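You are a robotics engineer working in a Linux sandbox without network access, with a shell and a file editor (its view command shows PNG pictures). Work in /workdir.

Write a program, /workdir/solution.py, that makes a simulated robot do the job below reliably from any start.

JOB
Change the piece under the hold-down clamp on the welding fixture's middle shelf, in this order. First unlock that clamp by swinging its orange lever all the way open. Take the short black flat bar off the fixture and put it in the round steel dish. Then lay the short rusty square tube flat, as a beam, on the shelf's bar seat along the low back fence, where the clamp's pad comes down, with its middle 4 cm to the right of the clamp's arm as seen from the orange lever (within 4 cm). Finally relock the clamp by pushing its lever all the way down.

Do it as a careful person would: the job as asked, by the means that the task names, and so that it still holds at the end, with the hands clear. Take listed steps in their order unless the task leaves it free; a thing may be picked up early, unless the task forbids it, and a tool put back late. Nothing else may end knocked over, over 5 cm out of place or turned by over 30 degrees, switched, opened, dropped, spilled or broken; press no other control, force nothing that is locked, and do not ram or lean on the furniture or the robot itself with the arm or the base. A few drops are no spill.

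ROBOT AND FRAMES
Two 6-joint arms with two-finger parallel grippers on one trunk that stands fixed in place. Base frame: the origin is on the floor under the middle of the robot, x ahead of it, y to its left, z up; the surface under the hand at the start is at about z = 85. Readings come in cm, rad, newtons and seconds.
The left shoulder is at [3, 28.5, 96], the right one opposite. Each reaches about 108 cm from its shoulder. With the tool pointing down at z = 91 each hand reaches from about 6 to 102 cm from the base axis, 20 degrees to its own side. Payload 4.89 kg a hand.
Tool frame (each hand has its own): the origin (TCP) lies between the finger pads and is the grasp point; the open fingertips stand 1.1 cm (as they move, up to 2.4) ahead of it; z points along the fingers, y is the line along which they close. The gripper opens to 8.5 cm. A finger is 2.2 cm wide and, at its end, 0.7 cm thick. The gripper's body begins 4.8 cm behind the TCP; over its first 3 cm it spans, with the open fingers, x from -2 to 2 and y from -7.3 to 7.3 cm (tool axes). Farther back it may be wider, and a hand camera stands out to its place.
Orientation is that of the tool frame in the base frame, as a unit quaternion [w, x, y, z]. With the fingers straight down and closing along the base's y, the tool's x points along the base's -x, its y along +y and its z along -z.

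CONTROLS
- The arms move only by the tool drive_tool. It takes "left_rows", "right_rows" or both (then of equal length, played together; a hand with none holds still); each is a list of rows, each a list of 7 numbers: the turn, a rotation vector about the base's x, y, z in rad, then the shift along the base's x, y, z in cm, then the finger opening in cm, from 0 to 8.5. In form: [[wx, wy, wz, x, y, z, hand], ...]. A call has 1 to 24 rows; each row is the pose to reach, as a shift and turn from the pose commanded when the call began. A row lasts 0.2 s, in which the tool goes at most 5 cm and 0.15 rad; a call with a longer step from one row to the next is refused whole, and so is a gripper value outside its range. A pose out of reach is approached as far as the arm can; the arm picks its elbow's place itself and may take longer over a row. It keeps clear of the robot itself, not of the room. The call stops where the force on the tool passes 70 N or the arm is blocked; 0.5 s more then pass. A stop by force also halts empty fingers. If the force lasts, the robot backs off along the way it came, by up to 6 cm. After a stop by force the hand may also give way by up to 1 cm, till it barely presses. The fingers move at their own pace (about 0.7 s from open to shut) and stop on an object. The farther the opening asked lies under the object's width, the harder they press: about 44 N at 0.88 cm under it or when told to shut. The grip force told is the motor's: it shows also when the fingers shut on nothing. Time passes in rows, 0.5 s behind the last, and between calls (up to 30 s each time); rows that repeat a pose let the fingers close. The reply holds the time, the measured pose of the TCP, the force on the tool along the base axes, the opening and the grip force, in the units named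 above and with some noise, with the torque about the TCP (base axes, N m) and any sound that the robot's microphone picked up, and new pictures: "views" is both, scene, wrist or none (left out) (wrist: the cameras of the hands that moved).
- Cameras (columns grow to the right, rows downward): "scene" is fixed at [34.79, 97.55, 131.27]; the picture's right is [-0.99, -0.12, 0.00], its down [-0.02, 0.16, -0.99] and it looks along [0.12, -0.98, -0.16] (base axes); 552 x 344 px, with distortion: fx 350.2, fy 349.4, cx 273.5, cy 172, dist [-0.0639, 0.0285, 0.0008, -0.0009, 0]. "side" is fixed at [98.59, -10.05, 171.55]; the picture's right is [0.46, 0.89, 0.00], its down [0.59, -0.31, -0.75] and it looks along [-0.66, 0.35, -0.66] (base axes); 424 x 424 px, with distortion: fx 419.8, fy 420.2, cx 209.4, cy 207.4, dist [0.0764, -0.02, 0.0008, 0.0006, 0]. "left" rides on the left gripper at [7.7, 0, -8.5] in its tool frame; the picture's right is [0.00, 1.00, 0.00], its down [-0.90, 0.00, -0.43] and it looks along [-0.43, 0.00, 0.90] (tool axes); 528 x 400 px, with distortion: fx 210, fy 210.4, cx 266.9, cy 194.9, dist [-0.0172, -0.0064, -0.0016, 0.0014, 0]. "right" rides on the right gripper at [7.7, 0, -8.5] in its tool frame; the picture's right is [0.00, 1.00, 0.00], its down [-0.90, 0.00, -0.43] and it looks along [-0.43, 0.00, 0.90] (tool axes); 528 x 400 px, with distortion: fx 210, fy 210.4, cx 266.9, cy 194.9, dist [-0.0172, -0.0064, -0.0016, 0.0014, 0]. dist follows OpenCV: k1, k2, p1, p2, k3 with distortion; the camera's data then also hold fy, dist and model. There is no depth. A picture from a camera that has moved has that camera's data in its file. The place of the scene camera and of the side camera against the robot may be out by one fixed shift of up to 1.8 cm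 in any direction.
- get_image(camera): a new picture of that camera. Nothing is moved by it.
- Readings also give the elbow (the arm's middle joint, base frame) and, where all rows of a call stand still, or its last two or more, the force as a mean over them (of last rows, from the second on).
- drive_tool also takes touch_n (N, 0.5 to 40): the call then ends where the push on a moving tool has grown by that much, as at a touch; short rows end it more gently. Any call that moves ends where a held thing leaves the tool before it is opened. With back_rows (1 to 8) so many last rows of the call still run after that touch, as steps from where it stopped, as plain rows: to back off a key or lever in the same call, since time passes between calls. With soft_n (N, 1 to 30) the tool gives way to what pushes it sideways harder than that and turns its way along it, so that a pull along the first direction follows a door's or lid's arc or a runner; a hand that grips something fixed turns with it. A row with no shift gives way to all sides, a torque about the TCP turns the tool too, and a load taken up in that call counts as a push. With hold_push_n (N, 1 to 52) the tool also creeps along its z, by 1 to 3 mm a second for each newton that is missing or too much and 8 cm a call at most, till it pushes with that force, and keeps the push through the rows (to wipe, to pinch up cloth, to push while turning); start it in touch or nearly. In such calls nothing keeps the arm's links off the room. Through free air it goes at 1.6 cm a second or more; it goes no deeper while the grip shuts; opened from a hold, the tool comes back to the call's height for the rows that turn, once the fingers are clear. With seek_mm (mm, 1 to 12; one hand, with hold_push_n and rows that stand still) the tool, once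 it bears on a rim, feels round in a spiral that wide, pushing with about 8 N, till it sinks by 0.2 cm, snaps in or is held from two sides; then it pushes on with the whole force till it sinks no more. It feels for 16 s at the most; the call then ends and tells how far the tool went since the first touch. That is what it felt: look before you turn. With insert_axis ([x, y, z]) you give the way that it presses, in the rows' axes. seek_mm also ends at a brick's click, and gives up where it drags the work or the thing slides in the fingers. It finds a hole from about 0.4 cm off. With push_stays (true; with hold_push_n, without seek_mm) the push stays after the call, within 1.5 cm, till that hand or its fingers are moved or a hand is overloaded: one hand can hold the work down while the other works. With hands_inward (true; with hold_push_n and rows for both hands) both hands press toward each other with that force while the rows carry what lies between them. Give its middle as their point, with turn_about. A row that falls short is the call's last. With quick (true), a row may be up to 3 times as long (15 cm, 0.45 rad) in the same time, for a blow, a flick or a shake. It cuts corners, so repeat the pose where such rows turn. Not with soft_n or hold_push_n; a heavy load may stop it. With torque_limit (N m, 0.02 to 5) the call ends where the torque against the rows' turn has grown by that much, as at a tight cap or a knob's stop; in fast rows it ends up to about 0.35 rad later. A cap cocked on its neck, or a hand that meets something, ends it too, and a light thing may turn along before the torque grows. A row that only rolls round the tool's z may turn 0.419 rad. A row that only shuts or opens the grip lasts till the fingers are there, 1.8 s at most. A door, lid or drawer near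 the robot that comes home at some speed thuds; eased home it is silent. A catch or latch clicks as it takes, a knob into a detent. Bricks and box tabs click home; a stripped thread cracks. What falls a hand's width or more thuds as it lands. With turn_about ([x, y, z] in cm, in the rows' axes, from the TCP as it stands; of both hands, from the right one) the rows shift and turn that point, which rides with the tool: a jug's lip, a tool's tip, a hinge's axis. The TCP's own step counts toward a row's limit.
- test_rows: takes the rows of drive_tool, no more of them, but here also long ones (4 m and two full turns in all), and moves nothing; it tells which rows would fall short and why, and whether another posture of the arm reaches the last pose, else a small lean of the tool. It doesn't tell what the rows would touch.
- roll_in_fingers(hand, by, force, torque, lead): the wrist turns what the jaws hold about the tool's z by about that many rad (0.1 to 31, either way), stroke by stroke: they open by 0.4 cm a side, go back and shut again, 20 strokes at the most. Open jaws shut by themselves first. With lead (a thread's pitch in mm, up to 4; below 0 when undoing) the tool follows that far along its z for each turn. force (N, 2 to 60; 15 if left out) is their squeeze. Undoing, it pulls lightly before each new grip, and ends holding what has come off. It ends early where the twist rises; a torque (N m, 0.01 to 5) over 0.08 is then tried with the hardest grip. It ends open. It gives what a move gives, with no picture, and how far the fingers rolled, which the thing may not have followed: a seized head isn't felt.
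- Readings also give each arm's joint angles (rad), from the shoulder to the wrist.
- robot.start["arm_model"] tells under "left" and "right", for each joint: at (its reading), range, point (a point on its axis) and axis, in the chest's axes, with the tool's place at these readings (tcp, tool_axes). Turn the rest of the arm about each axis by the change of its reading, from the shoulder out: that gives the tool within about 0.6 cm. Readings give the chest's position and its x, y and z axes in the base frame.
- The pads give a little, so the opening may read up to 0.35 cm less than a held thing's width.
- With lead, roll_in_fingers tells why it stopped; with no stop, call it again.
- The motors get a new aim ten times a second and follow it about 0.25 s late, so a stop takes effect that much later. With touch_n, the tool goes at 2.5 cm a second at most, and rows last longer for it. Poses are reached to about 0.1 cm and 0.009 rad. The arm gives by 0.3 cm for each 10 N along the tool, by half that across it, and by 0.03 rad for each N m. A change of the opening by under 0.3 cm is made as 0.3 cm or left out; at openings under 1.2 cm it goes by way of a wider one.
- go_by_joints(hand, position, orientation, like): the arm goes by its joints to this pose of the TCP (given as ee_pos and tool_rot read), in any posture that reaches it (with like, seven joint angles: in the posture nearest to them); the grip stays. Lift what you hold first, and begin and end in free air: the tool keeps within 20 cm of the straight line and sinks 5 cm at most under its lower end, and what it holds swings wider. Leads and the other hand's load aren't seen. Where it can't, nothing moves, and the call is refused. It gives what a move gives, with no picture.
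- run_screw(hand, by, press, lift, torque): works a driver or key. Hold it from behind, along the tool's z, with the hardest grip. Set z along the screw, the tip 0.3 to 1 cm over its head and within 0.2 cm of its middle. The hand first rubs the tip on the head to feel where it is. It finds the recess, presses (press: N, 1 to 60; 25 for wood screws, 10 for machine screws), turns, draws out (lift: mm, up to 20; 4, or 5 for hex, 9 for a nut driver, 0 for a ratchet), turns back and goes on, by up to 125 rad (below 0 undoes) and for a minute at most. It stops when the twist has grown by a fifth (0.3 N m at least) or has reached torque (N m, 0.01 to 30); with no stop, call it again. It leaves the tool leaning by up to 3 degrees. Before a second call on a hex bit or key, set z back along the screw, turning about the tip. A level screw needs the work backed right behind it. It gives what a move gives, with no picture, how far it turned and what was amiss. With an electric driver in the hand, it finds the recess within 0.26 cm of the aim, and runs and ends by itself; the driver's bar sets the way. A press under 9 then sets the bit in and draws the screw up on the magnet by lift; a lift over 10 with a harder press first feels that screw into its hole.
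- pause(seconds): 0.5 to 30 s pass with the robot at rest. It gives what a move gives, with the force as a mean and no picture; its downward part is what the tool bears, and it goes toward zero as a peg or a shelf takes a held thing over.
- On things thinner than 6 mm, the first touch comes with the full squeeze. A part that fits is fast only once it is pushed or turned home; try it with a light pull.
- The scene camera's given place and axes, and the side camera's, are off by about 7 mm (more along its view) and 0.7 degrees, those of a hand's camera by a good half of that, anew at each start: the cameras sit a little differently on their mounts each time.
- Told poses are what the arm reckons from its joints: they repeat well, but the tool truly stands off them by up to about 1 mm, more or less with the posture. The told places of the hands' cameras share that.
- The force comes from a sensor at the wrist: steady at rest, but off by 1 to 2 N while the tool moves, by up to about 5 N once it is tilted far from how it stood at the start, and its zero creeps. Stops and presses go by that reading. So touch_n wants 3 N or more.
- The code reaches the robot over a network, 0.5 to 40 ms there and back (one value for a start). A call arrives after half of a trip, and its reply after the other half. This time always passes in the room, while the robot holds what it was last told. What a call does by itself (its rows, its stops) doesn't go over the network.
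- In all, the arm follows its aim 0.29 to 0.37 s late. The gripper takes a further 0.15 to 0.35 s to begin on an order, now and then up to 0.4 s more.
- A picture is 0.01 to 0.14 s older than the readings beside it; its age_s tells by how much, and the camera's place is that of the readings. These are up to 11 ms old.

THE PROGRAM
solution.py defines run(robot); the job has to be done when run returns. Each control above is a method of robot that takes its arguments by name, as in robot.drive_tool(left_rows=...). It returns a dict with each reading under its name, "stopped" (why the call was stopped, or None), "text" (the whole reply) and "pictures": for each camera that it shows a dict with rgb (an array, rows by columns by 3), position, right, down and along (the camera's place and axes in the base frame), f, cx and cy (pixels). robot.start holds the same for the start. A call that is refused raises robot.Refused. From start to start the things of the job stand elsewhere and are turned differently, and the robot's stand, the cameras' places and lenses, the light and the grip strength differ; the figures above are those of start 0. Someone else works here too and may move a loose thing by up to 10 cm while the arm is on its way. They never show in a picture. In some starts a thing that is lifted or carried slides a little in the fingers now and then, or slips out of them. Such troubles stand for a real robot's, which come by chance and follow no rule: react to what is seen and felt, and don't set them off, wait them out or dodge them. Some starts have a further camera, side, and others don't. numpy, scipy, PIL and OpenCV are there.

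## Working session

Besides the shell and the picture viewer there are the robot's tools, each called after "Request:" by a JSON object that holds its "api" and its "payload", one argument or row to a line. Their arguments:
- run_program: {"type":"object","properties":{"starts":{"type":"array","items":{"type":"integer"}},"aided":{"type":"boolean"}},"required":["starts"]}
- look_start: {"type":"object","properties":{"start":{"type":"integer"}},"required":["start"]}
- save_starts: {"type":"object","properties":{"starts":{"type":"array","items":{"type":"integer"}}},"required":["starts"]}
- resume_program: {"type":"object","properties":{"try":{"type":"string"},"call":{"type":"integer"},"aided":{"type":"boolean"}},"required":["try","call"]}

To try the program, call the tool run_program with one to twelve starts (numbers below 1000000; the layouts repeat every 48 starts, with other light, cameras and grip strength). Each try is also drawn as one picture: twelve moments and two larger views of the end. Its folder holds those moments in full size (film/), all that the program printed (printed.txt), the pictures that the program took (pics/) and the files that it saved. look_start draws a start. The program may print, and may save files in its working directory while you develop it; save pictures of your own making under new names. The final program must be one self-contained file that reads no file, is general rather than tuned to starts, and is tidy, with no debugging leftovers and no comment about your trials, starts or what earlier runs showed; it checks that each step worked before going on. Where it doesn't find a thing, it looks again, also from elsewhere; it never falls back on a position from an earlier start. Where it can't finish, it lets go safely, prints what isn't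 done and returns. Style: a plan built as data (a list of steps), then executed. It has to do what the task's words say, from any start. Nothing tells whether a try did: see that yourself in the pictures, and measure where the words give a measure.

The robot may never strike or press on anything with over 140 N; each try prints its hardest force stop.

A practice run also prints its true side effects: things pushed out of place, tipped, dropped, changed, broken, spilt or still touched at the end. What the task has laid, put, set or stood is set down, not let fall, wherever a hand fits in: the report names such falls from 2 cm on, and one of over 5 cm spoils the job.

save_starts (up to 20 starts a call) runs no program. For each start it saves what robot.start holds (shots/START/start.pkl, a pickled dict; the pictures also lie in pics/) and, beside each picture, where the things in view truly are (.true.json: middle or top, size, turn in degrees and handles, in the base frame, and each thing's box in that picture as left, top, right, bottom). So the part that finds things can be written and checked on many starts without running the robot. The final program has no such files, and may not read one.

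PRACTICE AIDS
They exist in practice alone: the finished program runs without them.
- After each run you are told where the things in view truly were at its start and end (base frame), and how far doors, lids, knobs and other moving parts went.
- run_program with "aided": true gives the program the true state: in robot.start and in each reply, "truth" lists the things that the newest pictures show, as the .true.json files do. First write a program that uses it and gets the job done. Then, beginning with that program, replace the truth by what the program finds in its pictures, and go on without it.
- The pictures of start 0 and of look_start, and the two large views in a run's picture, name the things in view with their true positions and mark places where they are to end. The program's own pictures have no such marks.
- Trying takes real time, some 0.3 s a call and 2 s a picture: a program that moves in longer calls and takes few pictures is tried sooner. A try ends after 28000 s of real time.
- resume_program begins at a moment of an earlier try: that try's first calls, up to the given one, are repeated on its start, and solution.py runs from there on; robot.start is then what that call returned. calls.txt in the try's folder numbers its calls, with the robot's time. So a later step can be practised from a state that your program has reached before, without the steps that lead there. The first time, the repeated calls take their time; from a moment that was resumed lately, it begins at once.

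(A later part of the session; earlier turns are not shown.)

```bash
cd /workdir && grep -v route runs/031_start2016/log.txt | grep -v "look \[" | awk '/LIFT/{p=1} p' | cut -c1-230 | head -170
```

```text
    LIFT flat bar [ 9.05 -3.81 -6.2 ] left grip [-3.5   0.    1.93] z [ 0.  0. -1.] spot [-16.67 -26.07 -31.5 ]
    travel [31] left at [ 8.66 -7.85  1.74] err [ 0.06 -0.04  0.01] F [-0.7  0.7  0.7] w 5.44 z [ 0.12  0.01 -0.99] clk 78.2
  V piece  flat bar (array([ 9.02, -3.84, -6.2 ]), 90) err [ 0.03 -0.11 -0.    0.48] [0.46 0.32] true (array([ 9.13, -3.8 , -6.2 ]), -90.0, 0)
    feel False [34] left at [ 9.07 -7.38 -2.79] err [ 0.03 -0.05 -0.02] F [-0.16  0.19  0.47] w 5.44
    feel False [35] left at [ 9.07 -7.36 -4.26] err [ 0.03 -0.03  0.01] F [0.21 0.4  0.71] w 5.44
    fingers 0.0 [37] left at [ 9.07 -7.36 -4.25] err [ 0.03 -0.03  0.02] F [-0.14  0.61  0.92] w 3.2 ff 40.6
    feel False [39] left at [ 8.37 -8.34 -2.27] err [ 0.03 -0.   -0.  ] F [-0.04  0.56 -3.57] w 3.2
    INJECT drop of flat bar at [ 6.66 -8.19 -4.06]
      [41] stop:  ['heard: thud'] F [0.2, 0.3, 0.2] at [  6.43 -11.69  -2.15]
    feel True [42] left at [  6.43 -11.69  -2.15] err [0. 0. 0.] F [0.09 0.26 0.2 ] w 0.0
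The flat bar slipped out of the left hand.
    feel False [44] left at [  5.88 -11.7    2.82] err [0.07 0.01 0.01] F [ 0.    0.19 -0.1 ] w 0.0
Trying to put the flat bar in the dish: the flat bar has to be taken again.
    travel [46] left at [-27.53   4.3   -3.73] err [-0.03  0.02 -0.02] F [0.4 0.  0.5] w 8.53 z [ 0.26 -0.   -0.97] clk 109.6
    travel [48] left at [-20.17 -14.05  -2.06] err [ 0.05 -0.05 -0.03] F [-0.3  1.1 -0.2] w 8.53 z [ 0.  0. -1.] clk 112.8
    travel [50] left at [-19.31 -34.26  -2.04] err [-0.04  0.01 -0.01] F [-0.4  0.5  0.4] w 8.53 z [-0. -0. -1.] clk 115.8
    travel [53] left at [ -5.49 -12.64 -19.52] err [0.04 0.03 0.01] F [-0.2 -0.4  1.5] w 8.53 z [ 0.71  0.   -0.7 ] clk 133.0
  V piece BAD flat bar (array([  6.38, -12.23, -32.3 ]), 90) err [-0.03  0.43  0.   -0.29] [0.63 0.43] true (array([  6.8 , -12.19, -32.3 ]), 90.0, 180)
    travel [56] left at [ -4.87  -5.75 -20.31] err [-0.03  0.01  0.08] F [-0.2  1.2  1. ] w 8.53 z [ 0.66 -0.35 -0.66] clk 140.5
  V piece  flat bar (array([  6.5 , -12.25, -32.3 ]), 90) err [-0.05  0.3   0.   -0.09] [0.61 0.42] true (array([  6.8 , -12.19, -32.3 ]), 90.0, 180)
    DRAG flat bar [  6.5  -12.25 -32.3 ] ('left', 'on', array([  5.25, -12.24, -29.51]), 'by', array([-5.17,  6.07,  0.  ]), 'z', array([ 0.71,  0.  , -0.71]), 'x', array([-0.,  1., -0.]))
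    travel [59] left at [  3.1  -12.27 -25.95] err [-0.02 -0.04 -0.07] F [-0.7  0.4  2. ] w 0.0 z [ 0.71  0.   -0.7 ] clk 150.4
    feel False [60] left at [  5.25 -12.25 -28.36] err [ 0.01 -0.01 -0.05] F [-0.09 -0.37  1.16] w 0.0
      [61] stop: stopped in row 16 (left hand): touch [] F [0.5, -0.4, 1.7] at [  5.22 -12.25 -29.77]
    feel True [61] left at [  5.22 -12.25 -29.77] err [0. 0. 0.] F [ 0.5 -0.4  1.7] w 0.0
    feel False [63] left at [ -2.09  -6.15 -27.08] err [-0.04 -0.   -0.93] F [0.42 0.01 0.66] w 0.0
    travel [64] left at [-10.5   -6.18 -19.45] err [ 0.09  0.01 -0.06] F [0.6 0.  0.7] w 8.53 z [ 0.71  0.   -0.7 ] clk 169.8
  V piece  flat bar (array([  3.64,  -8.81, -32.3 ]), 91) err [-0.02  0.08  0.    2.78] [0.53 0.43] true (array([  3.72,  -8.78, -32.3 ]), 88.0, 180)
    travel [66] left at [ -8.53  -8.34 -19.48] err [-0.08 -0.02  0.05] F [-0.1  0.5  1.4] w 8.53 z [ 0.71 -0.   -0.71] clk 174.7
  V piece  flat bar (array([  3.47,  -9.08, -32.3 ]), 89) err [-0.31  0.23  0.    1.08] [0.58 0.47] true (array([  3.72,  -8.78, -32.3 ]), 88.0, 180)
    DRAG flat bar [  3.47  -9.08 -32.3 ] ('left', 'on', array([  2.42, -13.88, -29.22]), 'by', array([-6.89,  4.  , -1.2 ]), 'z', array([ 0.71,  0.  , -0.71]), 'x', array([0.71, 0.  , 0.71]))
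    travel [72] left at [  0.35 -13.9  -25.6 ] err [ 0.05 -0.03  0.  ] F [0. 0. 1.] w 0.0 z [ 0.71 -0.   -0.7 ] clk 192.6
    feel False [73] left at [  2.45 -13.86 -27.99] err [0.02 0.02 0.03] F [ 0.32 -0.3   1.7 ] w 0.0
      [74] stop: stopped in row 15 (left hand): touch [] F [0.7, 0.0, 2.0] at [  2.44 -13.88 -29.31]
    feel True [74] left at [  2.44 -13.88 -29.31] err [0. 0. 0.] F [0.7 0.  2. ] w 0.0
    feel False [76] left at [ -6.5   -9.86 -28.97] err [ 0.06 -0.01 -3.28] F [ 0.66 -0.36  0.85] w 0.0
    travel [78] left at [-11.39  -5.32 -16.73] err [-0.08 -0.    0.  ] F [-0.2 -0.2  0.2] w 8.53 z [ 0.5   0.   -0.87] clk 216.1
  V piece  flat bar (array([  3.25,  -8.83, -32.3 ]), 90) err [-0.06  0.26  0.    1.95] [0.63 0.52] true (array([  3.52,  -8.78, -32.3 ]), 88.0, 180)
    travel [80] left at [ -8.78  -8.37 -19.48] err [ 0.06 -0.02  0.05] F [-0.2 -0.2  1.3] w 8.53 z [ 0.71  0.   -0.71] clk 221.2
  V piece  flat bar (array([  3.25,  -9.07, -32.3 ]), 89) err [-0.29  0.25  0.    0.91] [0.63 0.52] true (array([  3.52,  -8.78, -32.3 ]), 88.0, 180)
    DRAG flat bar [  3.25  -9.07 -32.3 ] ('left', 'on', array([  2.19, -13.86, -29.22]), 'by', array([-6.87,  4.04, -1.2 ]), 'z', array([ 0.71,  0.  , -0.71]), 'x', array([0.71, 0.  , 0.71]))
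    travel [84] left at [  0.09 -13.83 -25.61] err [ 0.02  0.02 -0.01] F [0.  0.  0.9] w 0.0 z [ 0.71  0.   -0.71] clk 237.3
    feel False [85] left at [  2.2  -13.88 -28.06] err [ 0.01 -0.02 -0.04] F [ 0.31 -0.35  1.55] w 0.0
      [86] stop: stopped in row 15 (left hand): touch [] F [0.6, 0.0, 2.2] at [  2.2  -13.8  -29.32]
    feel True [86] left at [  2.2  -13.8  -29.32] err [0. 0. 0.] F [0.6 0.  2.2] w 0.0
    feel False [88] left at [ -6.86  -9.77 -28.97] err [-0.08 -0.04 -3.27] F [0.37 0.24 0.63] w 0.0
    travel [90] left at [-11.47  -5.31 -16.71] err [ 0.09 -0.04  0.02] F [ 0.4 -0.5  0.6] w 8.53 z [ 0.5   0.   -0.87] clk 260.9
  V piece  flat bar (array([  3.21,  -8.87, -32.3 ]), 90) err [-0.09  0.2   0.    0.81] [0.65 0.52] true (array([  3.42,  -8.78, -32.3 ]), 89.0, 180)
    travel [92] left at [ -8.9   -8.37 -19.52] err [-0.02  0.02  0.01] F [0.3 0.3 1.2] w 8.53 z [ 0.71  0.   -0.71] clk 266.3
  V piece  flat bar (array([  3.21,  -9.06, -32.3 ]), 89) err [-0.28  0.2   0.    0.25] [0.63 0.51] true (array([  3.42,  -8.78, -32.3 ]), 89.0, 180)
    DRAG flat bar [  3.21  -9.06 -32.3 ] ('left', 'on', array([  2.18, -13.85, -29.22]), 'by', array([-6.87,  4.05, -1.2 ]), 'z', array([ 0.71,  0.  , -0.71]), 'x', array([0.71, 0.  , 0.71]))
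    travel [96] left at [  0.06 -13.85 -25.6 ] err [ 0.   -0.01  0.  ] F [-0.4  0.1  1. ] w 0.0 z [ 0.7   0.   -0.71] clk 282.2
    feel False [97] left at [  2.18 -13.79 -28.04] err [ 0.    0.06 -0.02] F [ 0.02 -0.57  1.63] w 0.0
      [98] stop: stopped in row 15 (left hand): touch [] F [0.2, -0.1, 2.6] at [  2.23 -13.81 -29.28]
    feel True [98] left at [  2.23 -13.81 -29.28] err [0. 0. 0.] F [ 0.2 -0.1  2.6] w 0.0
    feel False [100] left at [ -6.8   -9.76 -28.9 ] err [-0.05 -0.03 -3.24] F [0.39 0.08 0.92] w 0.0
    travel [102] left at [-11.58  -5.14 -16.77] err [ 0.02  0.04 -0.04] F [ 0.2 -0.3  0.4] w 8.53 z [ 0.49  0.   -0.87] clk 305.8
  V piece  flat bar (array([ -0.  ,  -8.08, -32.68]), 90) err [-0.01  0.32 -0.08  0.05] [0.4  0.34] true (array([  0.32,  -8.07, -32.6 ]), 90.0, 142)
    travel [104] left at [-12.11  -7.64 -19.88] err [-0.02 -0.04  0.03] F [0.2 0.2 1.5] w 8.53 z [ 0.71  0.01 -0.71] clk 310.7
  V piece  flat bar (array([  0.  ,  -8.02, -32.68]), 90) err [ 0.05  0.31 -0.08  0.25] [0.43 0.35] true (array([  0.32,  -8.07, -32.6 ]), 90.0, 142)
    DRAG flat bar [  0.    -8.02 -32.68] ('left', 'on', array([ -1.26,  -3.21, -29.19]), 'by', array([-4.59,  6.51, -0.12]), 'z', array([ 0.71,  0.  , -0.71]), 'x', array([ 0., -1.,  0.]))
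    travel [106] left at [ -3.41  -3.2  -25.58] err [-0.03  0.01 -0.01] F [0.  0.  1.7] w 0.0 z [ 0.71  0.   -0.71] clk 316.9
    feel False [107] left at [ -1.27  -3.22 -27.97] err [-0.01 -0.    0.02] F [-0.3   0.09  1.33] w 0.0
    feel False [108] left at [ -1.27  -3.22 -29.88] err [-0.01 -0.    0.01] F [ 0.37 -0.29  1.87] w 0.0
    feel False [109] left at [ -3.36  -3.24 -25.59] err [ 0.02 -0.03 -0.02] F [0.01 0.08 1.01] w 0.0
Trying to put the flat bar in the dish: the fingers did not come to bear on the flat bar.
    travel [110] left at [-11.95  -7.96 -19.75] err [-0.    0.06  0.02] F [0.2 0.1 1.1] w 8.53 z [ 0.7  -0.   -0.71] clk 331.6
  V piece  flat bar (array([ -0.06,  -8.06, -32.71]), 91) err [ 0.01  0.38 -0.11  0.61] [0.32 0.25] true (array([  0.32,  -8.07, -32.6 ]), 90.0, 142)
    travel [112] left at [-12.13  -7.59 -19.87] err [-0.04 -0.05  0.04] F [-0.3 -0.5  1.3] w 8.53 z [ 0.71  0.01 -0.7 ] clk 336.4
  V piece  flat bar (array([  0.  ,  -8.01, -32.68]), 90) err [ 0.06  0.31 -0.08  0.41] [0.43 0.35] true (array([  0.32,  -8.07, -32.6 ]), 90.0, 142)
    DRAG flat bar [  0.    -8.01 -32.68] ('left', 'on', array([ -1.27,  -3.21, -29.2 ]), 'by', array([-4.59,  6.51, -0.12]), 'z', array([ 0.71,  0.  , -0.71]), 'x', array([-0.,  1., -0.]))
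    travel [115] left at [ -3.38  -3.2  -25.64] err [ 0.01  0.   -0.06] F [-0.3 -0.5  1.6] w 0.0 z [ 0.71  0.   -0.71] clk 347.8
    feel False [116] left at [ -1.24  -3.18 -28.07] err [ 0.03  0.03 -0.07] F [ 0.11 -0.05  2.04] w 0.0
    feel False [117] left at [ -1.22  -3.2  -29.93] err [ 0.05  0.01 -0.03] F [0.67 0.28 1.86] w 0.0
    feel False [118] left at [ -3.38  -3.24 -25.63] err [ 0.01 -0.04 -0.05] F [ 0.22 -0.11  0.96] w 0.0
Trying to put the flat bar in the dish: the fingers did not come to bear on the flat bar.
    travel [119] left at [-11.93  -7.94 -19.75] err [0.02 0.07 0.02] F [ 0.7 -0.1  1.3] w 8.53 z [ 0.71 -0.   -0.71] clk 362.4
  V piece BAD flat bar (array([ -0.37,  -7.78, -32.84]), 90) err [ 0.29  0.69 -0.24  0.36] [0.35 0.3 ] true (array([  0.32,  -8.07, -32.6 ]), 90.0, 142)
    travel [121] left at [-12.1   -7.51 -19.91] err [-0.01  0.02 -0.  ] F [-0.2 -0.7  0.8] w 8.53 z [ 0.7   0.   -0.71] clk 367.4
  V piece  flat bar (array([  0.02,  -8.04, -32.67]), 91) err [ 0.03  0.29 -0.07  0.95] [0.43 0.35] true (array([  0.32,  -8.07, -32.6 ]), 90.0, 142)
    DRAG flat bar [  0.02  -8.04 -32.67] ('left', 'on', array([ -1.06,  -7.41, -29.18]), 'by', array([-6.54,  4.55, -0.14]), 'z', array([ 0.61, -0.35, -0.71]), 'x', array([-0.5 , -0.87,  0.  ]))
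    travel [123] left at [ -2.93  -6.36 -25.57] err [-0.03 -0.02 -0.01] F [-0.8  1.1  0.9] w 0.0 z [ 0.61 -0.35 -0.71] clk 373.6
    feel False [124] left at [ -1.08  -7.42 -27.99] err [-0.02 -0.01 -0.01] F [-0.66  1.3   1.47] w 0.0
      [125] stop: stopped in row 18 (left hand): touch [] F [-1.0, 1.0, 1.3] at [ -1.17  -7.42 -29.7 ]
    feel True [125] left at [ -1.17  -7.42 -29.7 ] err [0. 0. 0.] F [-2.99  1.37  5.03] w 0.0
    feel False [127] left at [ -9.5   -1.8  -28.08] err [ 0.03 -0.02 -2.  ] F [-0.64  0.3   0.62] w 0.0
    travel [128] left at [-14.5   -3.55 -17.07] err [-0.    0.04  0.03] F [-0.3 -0.1  0.3] w 8.5 z [ 0.5  -0.   -0.87] clk 392.8
  V piece  flat bar (array([ -6.48,  -4.01, -33.5 ]), 91) err [-0.06  0.31  0.    0.47] [0.66 0.45] true (array([ -6.17,  -3.95, -33.5 ]), 91.0, 180)
    DRAG flat bar [ -6.48  -4.01 -33.5 ] ('left', 'on', array([ -6.91,  -1.14, -30.43]), 'by', array([-5.66,  5.59,  0.  ]), 'z', array([ 0.3 , -0.3 , -0.91]), 'x', array([-0.71, -0.71,  0.  ]))
    travel [130] left at [ -7.8   -0.28 -26.22] err [ 0.   -0.04 -0.01] F [-1.3  0.5 -0.2] w 0.0 z [ 0.3  -0.29 -0.91] clk 399.2
    feel False [131] left at [ -6.88  -1.19 -29.25] err [ 0.03 -0.05 -0.02] F [-0.93  0.82  0.5 ] w 0.0
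      [132] stop: stopped in row 16 (left hand): touch [] F [-0.5, 0.7, 1.1] at [ -6.9   -1.21 -30.61]
    feel True [132] left at [ -6.9   -1.21 -30.61] err [0. 0. 0.] F [-0.5  0.7  1.1] w 0.0
    feel False [134] left at [-13.45   5.32 -27.22] err [-0.01  0.01 -0.83] F [-0.58  0.99 -0.16] w 0.0
    travel [135] left at [-15.77   1.45 -16.3 ] err [0.01 0.03 0.04] F [-0.5  0.  -0.2] w 8.5 z [ 0.26  0.   -0.97] clk 416.8
  V piece  flat bar (array([-12.04,   1.63, -33.5 ]), 91) err None [0.58 0.42] true None
    LIFT flat bar [-12.04   1.63 -33.5 ] left grip [4.5  0.   1.93] z [ 0.  0. -1.] spot [-16.67 -26.07 -31.5 ]
    travel [138] left at [-12.07   6.08 -22.57] err [ 0.06 -0.05 -0.  ] F [-0.4 -0.2 -0.3] w 5.4 z [-0. -0. -1.] clk 425.5
  V piece  flat bar (array([-11.87,   1.68, -33.5 ]), 91) err None [0.54 0.37] true None
    feel False [141] left at [-11.95   6.13 -28.87] err [ 0.01 -0.05 -0.  ] F [-0.57  0.63  0.34] w 5.4
    feel False [142] left at [-11.92   6.14 -31.61] err [ 0.04 -0.04 -0.04] F [-0.18  0.11  0.51] w 5.4
    fingers 0.0 [144] left at [-11.94   6.14 -31.6 ] err [ 0.02 -0.04 -0.03] F [-0.34  0.03  0.83] w 3.2 ff 40.2
    feel False [146] left at [-11.96   6.2  -28.85] err [0.   0.02 0.02] F [-0.27  0.44 -4.13] w 3.2
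    feel False [147] left at [-11.98   6.23 -22.56] err [-0.02  0.05  0.01] F [-0.23  0.12 -3.3 ] w 3.2
    travel [154] left at [-18.92 -22.21 -14.79] err [-0.   -0.03  0.08] F [ 0.2  0.9 -3.5] w 3.2 z [ 0. -0. -1.] clk 457.1
  V held  flat bar moved [-0.13  0.    0.05] 0.6 err [-0.06  0.06  0.05] [0.69 0.46]
  V dish  [-16.91 -25.84 -34.1 ] err [0.03 0.07] [0.5  0.33 0.33]
    feel False [156] left at [-19.05 -22.13 -14.85] err [ 0.05 -0.1   0.02] F [-0.24  0.13 -3.84] w 3.2
    feel False [157] left at [-19.07 -22.02 -26.82] err [0.03 0.01 0.05] F [-0.26  0.04 -3.25] w 3.2
    feel False [158] left at [-19.09 -22.04 -29.06] err [ 0.01 -0.01  0.01] F [-0.31 -0.21 -3.53] w 3.2
      [159] stop: stopped in row 9 (left hand): touch [] F [-1.8, 2.1, -2.1] at [-19.13 -22.02 -29.84]
    feel True [159] left at [-19.13 -22.02 -29.84] err [0. 0. 0.] F [-1.8  2.1 -2.1] w 3.2
    fingers 4.2 [161] left at [-19.12 -22.14 -29.83] err [0. 0. 0.] F [-0.27  0.97  0.4 ] w 4.25 ff 0.1
    feel False [162] left at [-19.12 -21.9  -27.12] err [0.05 0.07 0.02] F [-0.37  0.14 -0.33] w 4.25
    feel False [163] left at [-19.13 -21.91 -20.85] err [ 0.04  0.06 -0.01] F [-0.61  0.22 -0.12] w 4.25
    travel [165] left at [-16.26 -25.87 -14.18] err [-0.02 -0.03 -0.04] F [-0.5  0.7 -0.4] w 8.5 z [-0.  0. -1.] clk 488.0
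  V dish  [-17.17 -25.95 -34.1 ] err [-0.22 -0.04] [0.7  0.61 0.7 ]
  V piece  flat bar (array([-17.03, -25.97, -31.9 ]), 118) err [ 0.04  0.19 -0.2  -1.95] [0.58 0.48] true (array([-16.84, -25.91, -31.7 ]), 120.0, 179)
Done: put the flat bar in the dish.
    travel [168] left at [-18.23  -3.85 -15.24] err [-0.02  0.01  0.03] F [-0.8 -0.5  0. ] w 8.5 z [ 0.  0. -1.] clk 494.1
  V piece  square tube (array([-18.77,  -3.94, -32.85]), 90) err [ 0.04 -0.2  -0.05  0.85] [0.51 0.38] true (array([-18.57,  -3.91, -32.8 ]), -91.0, 0)
    LIFT square tube [-18.77  -3.94 -32.85] left grip [-3.    0.    1.34] z [ 0.  0. -1.] spot [10.48 -4.   -5.55]
    travel [170] left at [-18.74  -6.92 -22.45] err [0.05 0.02 0.06] F [-0.9  0.1  0.1] w 4.68 z [-0. -0. -1.] clk 500.6
  V piece  square tube (array([-18.75,  -3.87, -32.85]), 90) err [-0.03 -0.18 -0.05  1.31] [0.56 0.34] true (array([-18.57,  -3.91, -32.8 ]), -91.0, 0)
    feel False [173] left at [-18.68  -6.88 -28.74] err [ 0.07 -0.01  0.07] F [-0.56  0.49  0.88] w 4.68
    feel False [174] left at [-18.69  -6.85 -31.49] err [0.06 0.02 0.02] F [-0.17  0.4   0.14] w 4.68
    fingers 0.0 [176] left at [-18.69  -6.85 -31.48] err [0.06 0.02 0.03] F [-0.24  0.64  0.34] w 2.56 ff 41.0
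    feel False [178] left at [-18.72  -6.82 -28.8 ] err [0.03 0.05 0.01] F [-0.74  0.24 -1.9 ] w 2.56
    feel False [179] left at [-18.75  -6.84 -22.45] err [-0.    0.03  0.06] F [-0.51  0.29 -2.12] w 2.56
    INJECT drop of square tube at [-11.02 -10.95  -4.67]
      [184] stop:  ['heard: thud'] F [1.0, -1.1, 2.5] at [-14.17 -10.31  -4.44]
Trying to lay the tube on the bar seat: the left arm was held up: the held thing left the tool.
The square tube slipped out of the left hand.
    travel [187] left at [-27.57   4.27  -3.71] err [-0.07 -0.01  0.  ] F [-0.2 -0.7  0.2] w 8.5 z [ 0.26  0.   -0.97] clk 541.5
    travel [189] left at [-20.15 -14.02  -2.07] err [ 0.07 -0.02 -0.04] F [-0.2  0.5  0.3] w 8.5 z [-0. -0. -1.] clk 544.7
    travel [191] left at [-19.31 -34.28  -2.01] err [-0.04 -0.01  0.02] F [ 0.   0.9 -0.1] w 8.5 z [ 0.  0. -1.] clk 547.7
    travel [193] left at [-13.86   2.67 -17.24] err [ 0.02 -0.03  0.04] F [-0.5 -0.4  1. ] w 8.5 z [ 0.5   0.   -0.87] clk 557.1
  V piece  square tube (array([ -5.64,   2.68, -32.85]), 49) err [-0.18  0.1  -0.05 -0.25] [0.55 0.29] true (array([ -5.44,   2.75, -32.8 ]), 49.0, 90)
    travel [195] left at [-14.06   3.23 -17.39] err [-0.05  0.07 -0.01] F [-0.2 -0.2  0.8] w 8.5 z [ 0.5   0.   -0.86] clk 561.0
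  V piece  square tube (array([ -5.62,   2.66, -32.85]), 49) err [-0.19  0.08 -0.05  0.15] [0.5  0.27] true (array([ -5.44,   2.75, -32.8 ]), 49.0, 90)
    LIFT square tube [ -5.62   2.66 -32.85] left grip [-5.    0.    1.58] z [ 0.39  0.   -0.92] spot [10.48 -6.2  -5.55]
    travel [197] left at [ -9.6   -1.92 -22.53] err [-0.   -0.01 -0.04] F [ 0.2 -0.6  1.3] w 4.68 z [ 0.25  0.29 -0.92] clk 564.6
  V piece  square tube (array([ -5.63,   2.78, -32.85]), 49) err [-0.1   0.16 -0.05 -0.05] [0.48 0.39] true (array([ -5.44,   2.75, -32.8 ]), 49.0, 90)
    feel False [200] left at [ -9.57  -1.78 -28.82] err [ 0.05 -0.   -0.03] F [ 0.33 -0.81  1.27] w 4.68
    feel False [201] left at [ -8.89  -1.02 -31.32] err [ 0.04 -0.04 -0.05] F [ 0.24 -0.98  1.23] w 4.68
    fingers 0.0 [203] left at [ -8.89  -1.02 -31.31] err [ 0.04 -0.04 -0.04] F [ 0.   -0.89  1.52] w 2.52 ff 40.6
    feel False [205] left at [ -8.93  -0.99 -28.61] err [-0.   -0.01 -0.04] F [ 0.37 -0.65 -1.1 ] w 2.52
    feel False [206] left at [ -8.9   -0.95 -22.34] err [ 0.03  0.03 -0.07] F [ 0.13 -0.45 -1.34] w 2.52
    travel [211] left at [  2.41 -15.75  -3.06] err [ 0.01 -0.05 -0.01] F [ 1.4 -0.5  1.6] w 2.52 z [ 0.92  0.4  -0.  ] clk 601.1
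  V held  square tube moved [-0.1   0.   -0.03] 0.7 err [-0.06  0.07 -0.09] [0.68 0.55]
    feel False [213] left at [  2.42 -15.76  -3.01] err [0.02 0.   0.04] F [ 1.83 -0.56  1.86] w 2.52
      [214] stop: stopped in row 12 (left hand): the arm was blocked (forearm on something outside) [] F [0.2, -1.2, 1.6] at [  5.96 -14.09  -3.47]
    feel True [214] left at [  5.96 -14.09  -3.47] err [0. 0. 0.] F [ 0.2 -1.2  1.6] w 2.52
    feel False [216] left at [  2.46 -15.71  -3.16] err [ 0.06  0.05 -0.11] F [ 2.3  -0.29  1.45] w 2.52
Trying to lay the tube on the bar seat: the square tube touched something on its way down.
    travel [220] left at [  2.41 -15.76  -3.01] err [0.01 0.   0.04] F [ 2.6 -0.1  1.9] w 2.52 z [0.92 0.38 0.  ] clk 614.9
  V held  square tube moved [-0.08  0.   -0.05] 0.8 err [-0.09  0.11 -0.08] [0.66 0.61]
    feel False [222] left at [  2.43 -15.85  -3.  ] err [ 0.03 -0.05  0.05] F [ 2.18 -0.47  1.73] w 2.52
      [223] stop: stopped in row 12 (left hand): the arm was blocked (forearm on something outside) [] F [1.7, -0.6, 1.3] at [  4.97 -14.39  -3.9 ]
    feel True [223] left at [  4.97 -14.39  -3.9 ] err [0. 0. 0.] F [ 1.7 -0.6  1.3] w 2.52
    feel False [225] left at [  2.37 -15.82  -3.01] err [-0.03 -0.02  0.04] F [ 2.38 -0.48  1.54] w 2.52
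Trying to lay the tube on the bar seat: the square tube touched something on its way down.
    travel [229] left at [  2.37 -15.82  -3.04] err [-0.03 -0.02  0.01] F [ 2.1 -0.1  1.6] w 2.52 z [ 0.93  0.37 -0.  ] clk 629.3
  V held  square tube moved [0.04 0.   0.  ] 0.2 err [-0.1   0.03 -0.15] [0.58 0.57]
    feel False [231] left at [  2.38 -15.82  -3.04] err [-0.02 -0.05  0.01] F [ 2.11 -0.26  1.38] w 2.52
      [232] stop: stopped in row 13 (left hand): the arm was blocked (forearm on something outside) [] F [2.5, -0.3, 1.7] at [  5.   -14.27  -4.02]
    feel True [232] left at [  5.   -14.27  -4.02] err [0. 0. 0.] F [ 2.5 -0.3  1.7] w 2.52
    feel False [234] left at [  2.39 -15.74  -3.02] err [-0.01  0.03  0.03] F [ 2.6  -0.14  1.41] w 2.52
Trying to lay the tube on the bar seat: the square tube touched something on its way down.
    travel [240] left at [-17.59  -3.59 -22.32] err [-0.   -0.01 -0.05] F [-0.2 -0.7 -0.6] w 2.52 z [ 0.26  0.26 -0.93] clk 655.8
```

```bash
cd /workdir && grep -n -B22 -A40 INJECT runs/031_start2014/log.txt | grep -v "look \[" | cut -c1-250 | head -90
```

```text
37-  V piece  flat bar (array([ 9.07, -3.74, -6.2 ]), 90) err [-0.02 -0.03 -0.   -0.06] [0.57 0.44] true (array([ 9.1 , -3.77, -6.2 ]), -90.0, 0)
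38-    PUSH flat bar [ 9.07 -3.74 -6.2 ] -2.86 None
39-    DRAG flat bar [ 9.07 -3.74 -6.2 ] ('right', 'on', array([ 8.18, -4.63, -3.41]), 'by', array([-0.56, -2.56,  0.  ]), 'z', array([ 0.5 ,  0.5 , -0.71]), 'x', array([ 0.71, -0.71,  0.  ]))
40-    route [[2, -7, 6], [-16, -10, 5], [-47, 29, 15]]
41-    travel [32] left at [-46.75  29.44  14.95] err [0.06 0.05 0.05] F [ 0.5 -0.6  0.6] w 8.51 z [ 0.  0. -1.] clk 87.8
42-    travel [34] right at [ 6.61 -6.11  0.2 ] err [-0.06  0.01 -0.02] F [-2.5 -0.3  0.6] w 0.0 z [ 0.5  0.5 -0.7] clk 96.5
43-    feel False [35] right at [ 8.17 -4.59 -2.19] err [-0.01  0.03  0.02] F [-2.48  0.06  0.21] w 0.0
44-      [36] stop: stopped in row 16 (right hand): touch [] F [-2.1, -0.2, 1.1] at [ 8.19 -4.63 -3.53]
45-    feel True [36] right at [ 8.19 -4.63 -3.53] err [0. 0. 0.] F [-2.1 -0.2  1.1] w 0.0
46-    feel False [38] right at [ 6.11 -8.64 -1.21] err [ 0.    0.05 -1.3 ] F [-2.32  0.1  -0.01] w 0.0
47-    route [[-47, 29, 15], [-18, -6, 15], [-2, -7, 12]]
48-    travel [40] right at [-47.13 -66.63  14.9 ] err [-0.05 -0.02  0.  ] F [-0.2  0.3  0.1] w 0.0 z [ 0.01  0.   -1.  ] clk 120.3
49-    travel [42] left at [-2.02 -7.05 11.53] err [-0.01  0.02 -0.01] F [ 0.8 -0.2  0.5] w 8.51 z [ 0.5   0.   -0.86] clk 128.5
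51-  V piece  flat bar (array([ 7.96, -6.8 , -6.2 ]), 90) err [ 0.14 -0.03 -0.    0.26] [0.5  0.35] true (array([ 7.99, -6.66, -6.2 ]), -90.0, 0)
52-    LIFT flat bar [ 7.96 -6.8  -6.2 ] left grip [-5.    2.37 -0.  ] z [ 0.39 -0.92  0.  ] spot [-16.65 -36.29 -30.43]
53-    route [[-2, -7, 12], [-2, -12, 2], [0, -15, -6]]
54-    travel [45] left at [  0.12 -14.8   -6.2 ] err [0.02 0.01 0.  ] F [ 1.7 -1.2 -0.8] w 3.4 z [ 0.92  0.39 -0.01] clk 134.4
55-    feel False [46] left at [  5.57 -11.78  -6.19] err [-0.03  0.03  0.01] F [ 0.88 -1.03 -0.73] w 3.4
56-    fingers 0.0 [48] left at [  5.56 -11.79  -6.15] err [-0.04  0.02  0.05] F [ 1.35 -1.59  0.77] w 1.2 ff 32.2
57-    feel False [50] left at [  4.87 -12.8   -4.24] err [-0.03  0.   -0.04] F [ 1.39 -0.76 -4.77] w 1.2
58-    feel False [51] left at [ -0.93 -16.32  -3.71] err [-0.03 -0.01 -0.01] F [ 1.27 -0.95 -4.31] w 1.2
59:    INJECT drop of flat bar at [ -3.26 -19.27  -5.31]
60-      [54] stop:  ['heard: thud, thud'] F [1.3, -1.0, 0.0] at [ -7.65 -22.02  -7.24]
61-Trying to put the flat bar in the dish: the left arm was held up: the held thing left the tool.
62-The flat bar slipped out of the left hand.
63-    travel [57] left at [-27.5    4.27  -3.67] err [ 0.   -0.01  0.04] F [1.2 0.3 1. ] w 8.51 z [ 0.26  0.   -0.97] clk 164.4
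65-    travel [59] left at [-20.28 -13.98  -2.04] err [-0.06  0.02 -0.01] F [ 0.3  0.7 -0.1] w 8.51 z [ 0.  0. -1.] clk 167.6
67-    travel [61] left at [-27.44 -34.29  -3.72] err [ 0.06 -0.02 -0.01] F [1.1 0.1 1.2] w 8.51 z [ 0.26  0.01 -0.97] clk 170.9
69-    travel [63] left at [ -9.56   3.45 -19.35] err [-0.02  0.01  0.04] F [1.5 0.2 1.1] w 8.51 z [ 0.7   0.   -0.71] clk 184.7
71-  V piece BAD flat bar (array([  4.21,  14.96, -32.3 ]), 123) err [-123.33  -39.74   86.2   -49.8 ] [0.24 0.22] true (array([-123.12,   -9.09, -118.5 ]), 173.0, 180)
72-    travel [65] left at [ -9.72   3.96 -19.56] err [-0.04  0.03 -0.03] F [ 2.  -0.4  0.6] w 8.51 z [ 0.71 -0.   -0.71] clk 189.3
74-  V piece BAD flat bar (array([ -0.76,   2.73, -31.96]), 93) err [-119.93  -26.99   86.54  -80.16] [0.28 0.28] true (array([-123.12,   -9.09, -118.5 ]), 173.0, 180)
75-    route [[-10, 4, -20], [-15, -7, -3], [-8, -10, 12]]
76-    travel [68] left at [ -8.15 -10.28  12.26] err [ 0.1  -0.03 -0.02] F [ 0.4 -0.4  0.1] w 8.51 z [ 0.47  0.34 -0.81] clk 197.4
78-    travel [70] left at [-4.47 -7.37  7.72] err [-0.1   0.01  0.01] F [ 0.8 -0.1  0.3] w 8.51 z [ 0.47  0.34 -0.81] clk 202.2
80-    travel [72] left at [-14.71 -12.99 -16.69] err [0.05 0.01 0.  ] F [ 1.5 -0.3  1.2] w 8.51 z [ 0.71  0.   -0.7 ] clk 214.3
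82-    travel [74] left at [-14.78  12.02 -16.68] err [-0.02  0.02  0.01] F [ 1.1 -0.6  1.2] w 8.51 z [ 0.71  0.   -0.71] clk 217.6
84-    route [[-15, 12, -17], [-14, 17, -12], [1, 15, -8]]
85-    travel [77] left at [ 1.53 14.67 -8.27] err [ 0.01 -0.05 -0.07] F [-0.1 -0.1  0.1] w 8.51 z [-0. -0. -1.] clk 228.7
87-  V piece BAD flat bar (array([ 11.5 ,  22.33, -31.3 ]), 42) err [-129.65  -47.96   87.2    49.36] [0.31 0.27] true (array([-123.12,   -9.09, -118.5 ]), 173.0, 180)
88-    route [[1, 15, -8], [-8, 19, -11], [-6, 16, -17]]
89-    travel [80] left at [ -6.09  16.03 -16.72] err [0.01 0.07 0.11] F [1.  0.1 0.7] w 8.51 z [ 0.5   0.   -0.87] clk 234.7
91-  V piece BAD flat bar (array([ 10.79,  22.58, -31.3 ]), 50) err [-128.91  -48.12   87.2    56.6 ] [0.28 0.27] true (array([-123.12,   -9.09, -118.5 ]), 173.0, 180)
92-    route [[-6, 16, -17], [-12, 5, -24], [-12, -2, -19]]
93-    travel [83] left at [-12.49  -1.84 -18.91] err [-0.03 -0.02 -0.01] F [ 2.  -0.1  0.3] w 8.51 z [ 0.71  0.   -0.71] clk 242.3
95-  V piece BAD flat bar (array([  2.19,  -4.63, -32.3 ]), 179) err [-123.78  -20.05   86.2     5.72] [0.26 0.21] true (array([-123.12,   -9.09, -118.5 ]), 173.0, 180)
96-    travel [85] left at [-12.57  -1.37 -19.05] err [ 0.03 -0.03 -0.01] F [ 1.6 -0.3  0.5] w 8.51 z [ 0.71  0.   -0.7 ] clk 246.9
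98-  V piece BAD flat bar (array([ -1.31,   0.28, -32.5 ]), 81) err [-119.68  -24.48   86.     87.55] [0.3  0.26] true (array([-123.12,   -9.09, -118.5 ]), 173.0, 180)
99-    travel [87] left at [ -7.15 -28.15 -19.44] err [-0.04  0.01 -0.05] F [1.7 0.2 0.5] w 8.51 z [ 0.7   0.   -0.71] clk 253.2
```

View /workdir/runs/031_start2016/film.png

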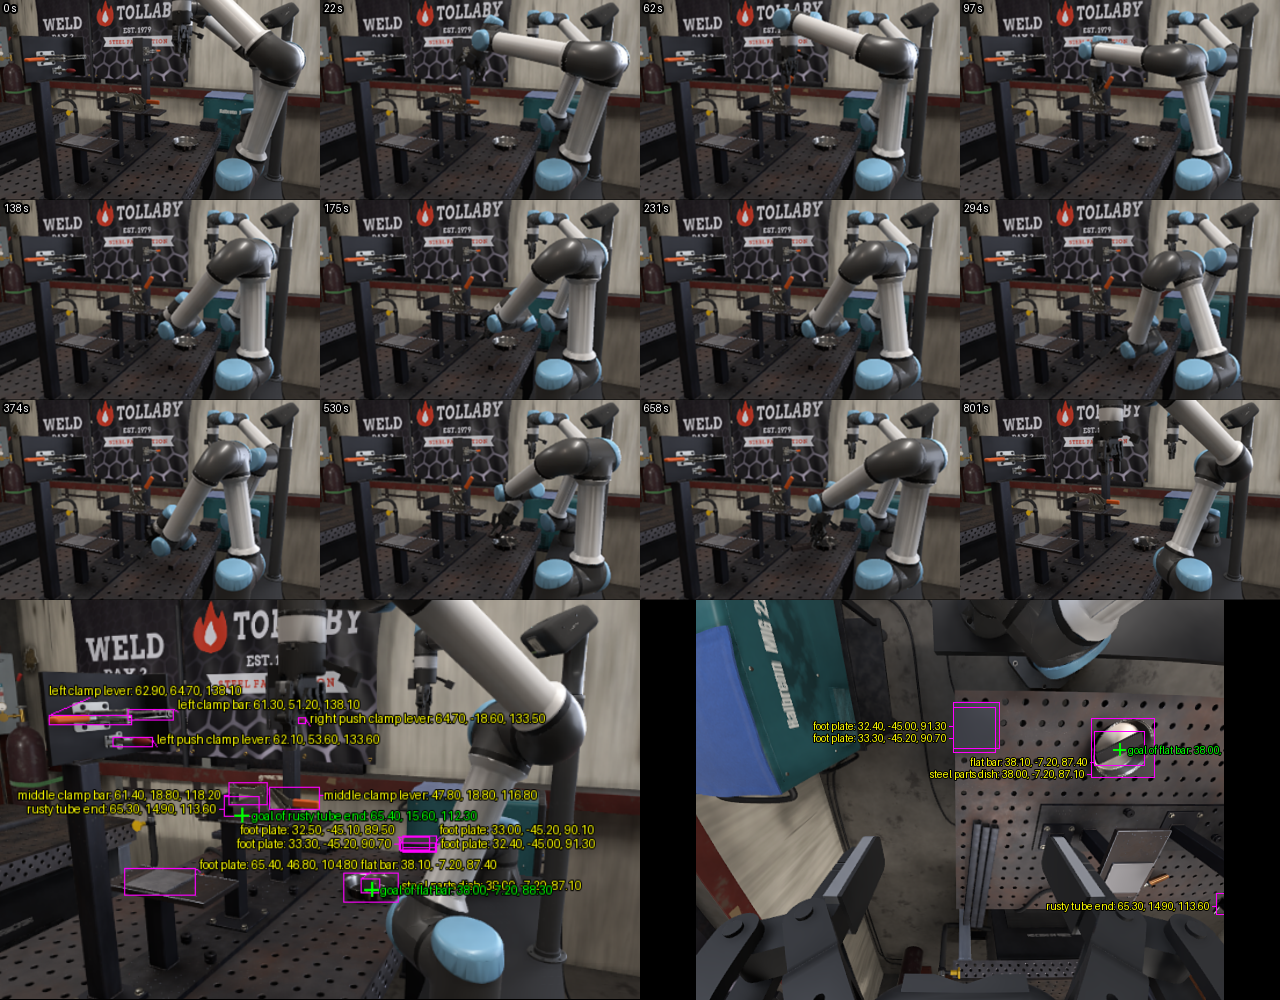

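```bash
cd /workdir && ls runs/031_start2016 | head -60 | tr '\n' ' '; echo; sed -n '212,217p' runs/031_start2016/calls.txt | cut -c1-400; ls shots | head -3; cat dev/t26.py | head -40
```

```text
calls.txt film film.png log.txt pics printed.txt solution.py view_001.pkl view_002.pkl view_007.pkl view_009.pkl view_011.pkl view_013.pkl view_015.pkl view_017.pkl view_028.pkl view_030.pkl view_032.pkl view_047.pkl view_049.pkl view_051.pkl view_054.pkl view_057.pkl view_065.pkl view_067.pkl view_079.pkl view_081.pkl view_091.pkl view_093.pkl view_103.pkl view_105.pkl view_111.pkl view_113.pkl view_120.pkl view_122.pkl view_129.pkl view_136.pkl view_139.pkl view_155.pkl view_166.pkl view_169.pkl view_171.pkl view_188.pkl view_190.pkl view_192.pkl view_194.pkl view_196.pkl view_198.pkl view_212.pkl view_221.pkl view_230.pkl view_241.pkl view_251.pkl view_253.pkl view_268.pkl view_281.pkl view_283.pkl view_294.pkl view_296.pkl view_298.pkl 
212 601.1 s get_image
213 603.2 s drive_tool
214 606.1 s drive_tool
215 607.4 s drive_tool
216 610.0 s drive_tool
217 611.3 s drive_tool
0
1
10
"""held fits, with the nominal pose displaced along the piece"""
import sys,json,time; sys.path.insert(0,'/workdir/dev')
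from data import *
from multiprocessing import Pool
N={'flat bar':'flat bar','square tube':'rusty tube end'}
def cases():
    f='/workdir/dev/held.pkl'
    if os.path.exists(f): return pickle.load(open(f,'rb'))
    G={}; load_code(G); out=[]
    for d in runs():
        if d[14:17]<'012': continue
        V,c=prepared(G,d)
        for v in V:
            t=v.load and v.truth.get(N[v.load.name])
            if t and v.opening>0.7: out.append((d[14:],v.r,v.arm.mount,t))
    pickle.dump(out,open(f,'wb')); return out
C=cases()
def job(a):
    var,k=a; G={}; load_code(G); exec(var,G); out=[]
    for d,r,mount,t in C[k::2]:
        arm=FakeArm(r['side']); arm.pose=r['tool']; arm.width=r['opening']; arm.mount=mount
        v=G['View'](r['pic'],arm); L=G['Piece'](*r['load']); T=G['relative'](v.tool,G['shift'](*t['centre']))[:3,3]; E=[]
        for dx in (0,-3,2):
            f=G['fit_held'](v,L._replace(pose=L.pose@G['shift'](dx))); E.append(L.pose[:3,:3].T@(f.pose[:3,3]-T))
            if dx==0: ang=G['gap'](f.pose,L.pose)[1]; sc=G['DEBUG']['held'][0]
        out.append((d,r['call'],L.name[:4],L.pose[:3,:3].T@(T-L.pose[:3,3]),np.array(E),ang,sc))
    return out
if __name__=='__main__':
  with Pool(2) as p:
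    for var in sys.argv[1:]:
        R=sum(p.map(job,[(open(var).read() if var.endswith('.py') else var,k) for k in (0,1)]),[])
        E=np.linalg.norm(np.array([r[4] for r in R]),axis=-1); print(var,len(R),'\n',np.percentile(E,[50,90,100],axis=0).T.round(2).tolist())
        for r in sorted(R,key=lambda r:-np.linalg.norm(r[4][0]))[:6]: print('  ',*r[:3],'true-nom',r[3],'err',r[4][0],'ang %.0f sc %.2f'%r[5:7],np.linalg.norm(r[4],axis=1))
        print('  largest true-nom',[(r[0],r[3].round(1).tolist(),round(r[5])) for r in sorted(R,key=lambda r:-np.linalg.norm(r[3]))[:6]])
```

```bash
cd /workdir && grep -l "blocked" runs/*/log.txt; grep -h "blocked" runs/*/log.txt | cut -c1-200; cat dev/sh2.py
```

```text
runs/012_start3/log.txt
runs/031_start2016/log.txt
      [141] stop: stopped in row 5 (right hand): the arm was blocked (forearm on something outside) [] F [-7.8, 5.5, 0.1]
      [160] stop: stopped in row 5 (right hand): the arm was blocked (forearm on something outside) [] F [-6.2, 5.8, -0.4]
      [179] stop: stopped in row 4 (right hand): the arm was blocked (forearm on something outside) [] F [-6.6, 7.5, -0.6]
      [200] stop: stopped in row 5 (right hand): the arm was blocked (forearm on something outside) [] F [-5.7, 6.6, -0.4]
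      [223] stop: stopped in row 4 (right hand): the arm was blocked (forearm on something outside) [] F [-5.6, 6.4, -0.2]
      [246] stop: stopped in row 4 (right hand): the arm was blocked (forearm on something outside) [] F [-5.9, 7.3, -1.0]
      [268] stop: stopped in row 4 (right hand): the arm was blocked (forearm on something outside) [] F [-6.6, 6.6, -1.1]
      [287] stop: stopped in row 5 (right hand): the arm was blocked (forearm on something outside) [] F [-6.3, 6.8, -1.4]
      [306] stop: stopped in row 4 (right hand): the arm was blocked (forearm on something outside) [] F [-4.5, 5.1, 1.2]
      [328] stop: stopped in row 1 (right hand): the arm was blocked (forearm on something outside) [] F [-6.3, 5.1, -0.1]
      [330] stop: stopped in row 3 (right hand): the arm was blocked (forearm on something outside) [] F [-6.0, 6.4, 0.3]
      [353] stop: stopped in row 4 (right hand): the arm was blocked (forearm on something outside) [] F [-6.2, 6.4, -0.5]
      [376] stop: stopped in row 5 (right hand): the arm was blocked (forearm on something outside) [] F [-6.4, 6.5, -1.1]
      [398] stop: stopped in row 1 (right hand): the arm was blocked (forearm on something outside) [] F [-5.7, 6.5, -1.2]
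      [400] stop: stopped in row 3 (right hand): the arm was blocked (forearm on something outside) [] F [-6.7, 5.3, 0.0]
      [401] stop: stopped in row 1 (right hand): the arm was blocked (forearm on something outside) [] F [-5.2, 6.8, -1.3]
      [214] stop: stopped in row 12 (left hand): the arm was blocked (forearm on something outside) [] F [0.2, -1.2, 1.6] at [  5.96 -14.09  -3.47]
      [223] stop: stopped in row 12 (left hand): the arm was blocked (forearm on something outside) [] F [1.7, -0.6, 1.3] at [  4.97 -14.39  -3.9 ]
      [232] stop: stopped in row 13 (left hand): the arm was blocked (forearm on something outside) [] F [2.5, -0.3, 1.7] at [  5.   -14.27  -4.02]
import sys; sys.path.insert(0,'/workdir/dev')
from data import *
d='/workdir/runs/'+sys.argv[1]; V={r['call']:r for r in raw(d)}
sel=[min(V,key=lambda c:abs(c-int(x))) for x in sys.argv[2:]]
ims=[np.ascontiguousarray((255*(V[i]['pic']['rgb'][...,::-1]/255)**(1/1.4)).astype(np.uint8)) for i in sel]
mont(ims,min(2,len(ims)) if len(ims)<5 else 3,'/workdir/dev/m1.png',1.0,[f"{i} {V[i]['side']}" for i in sel])
```

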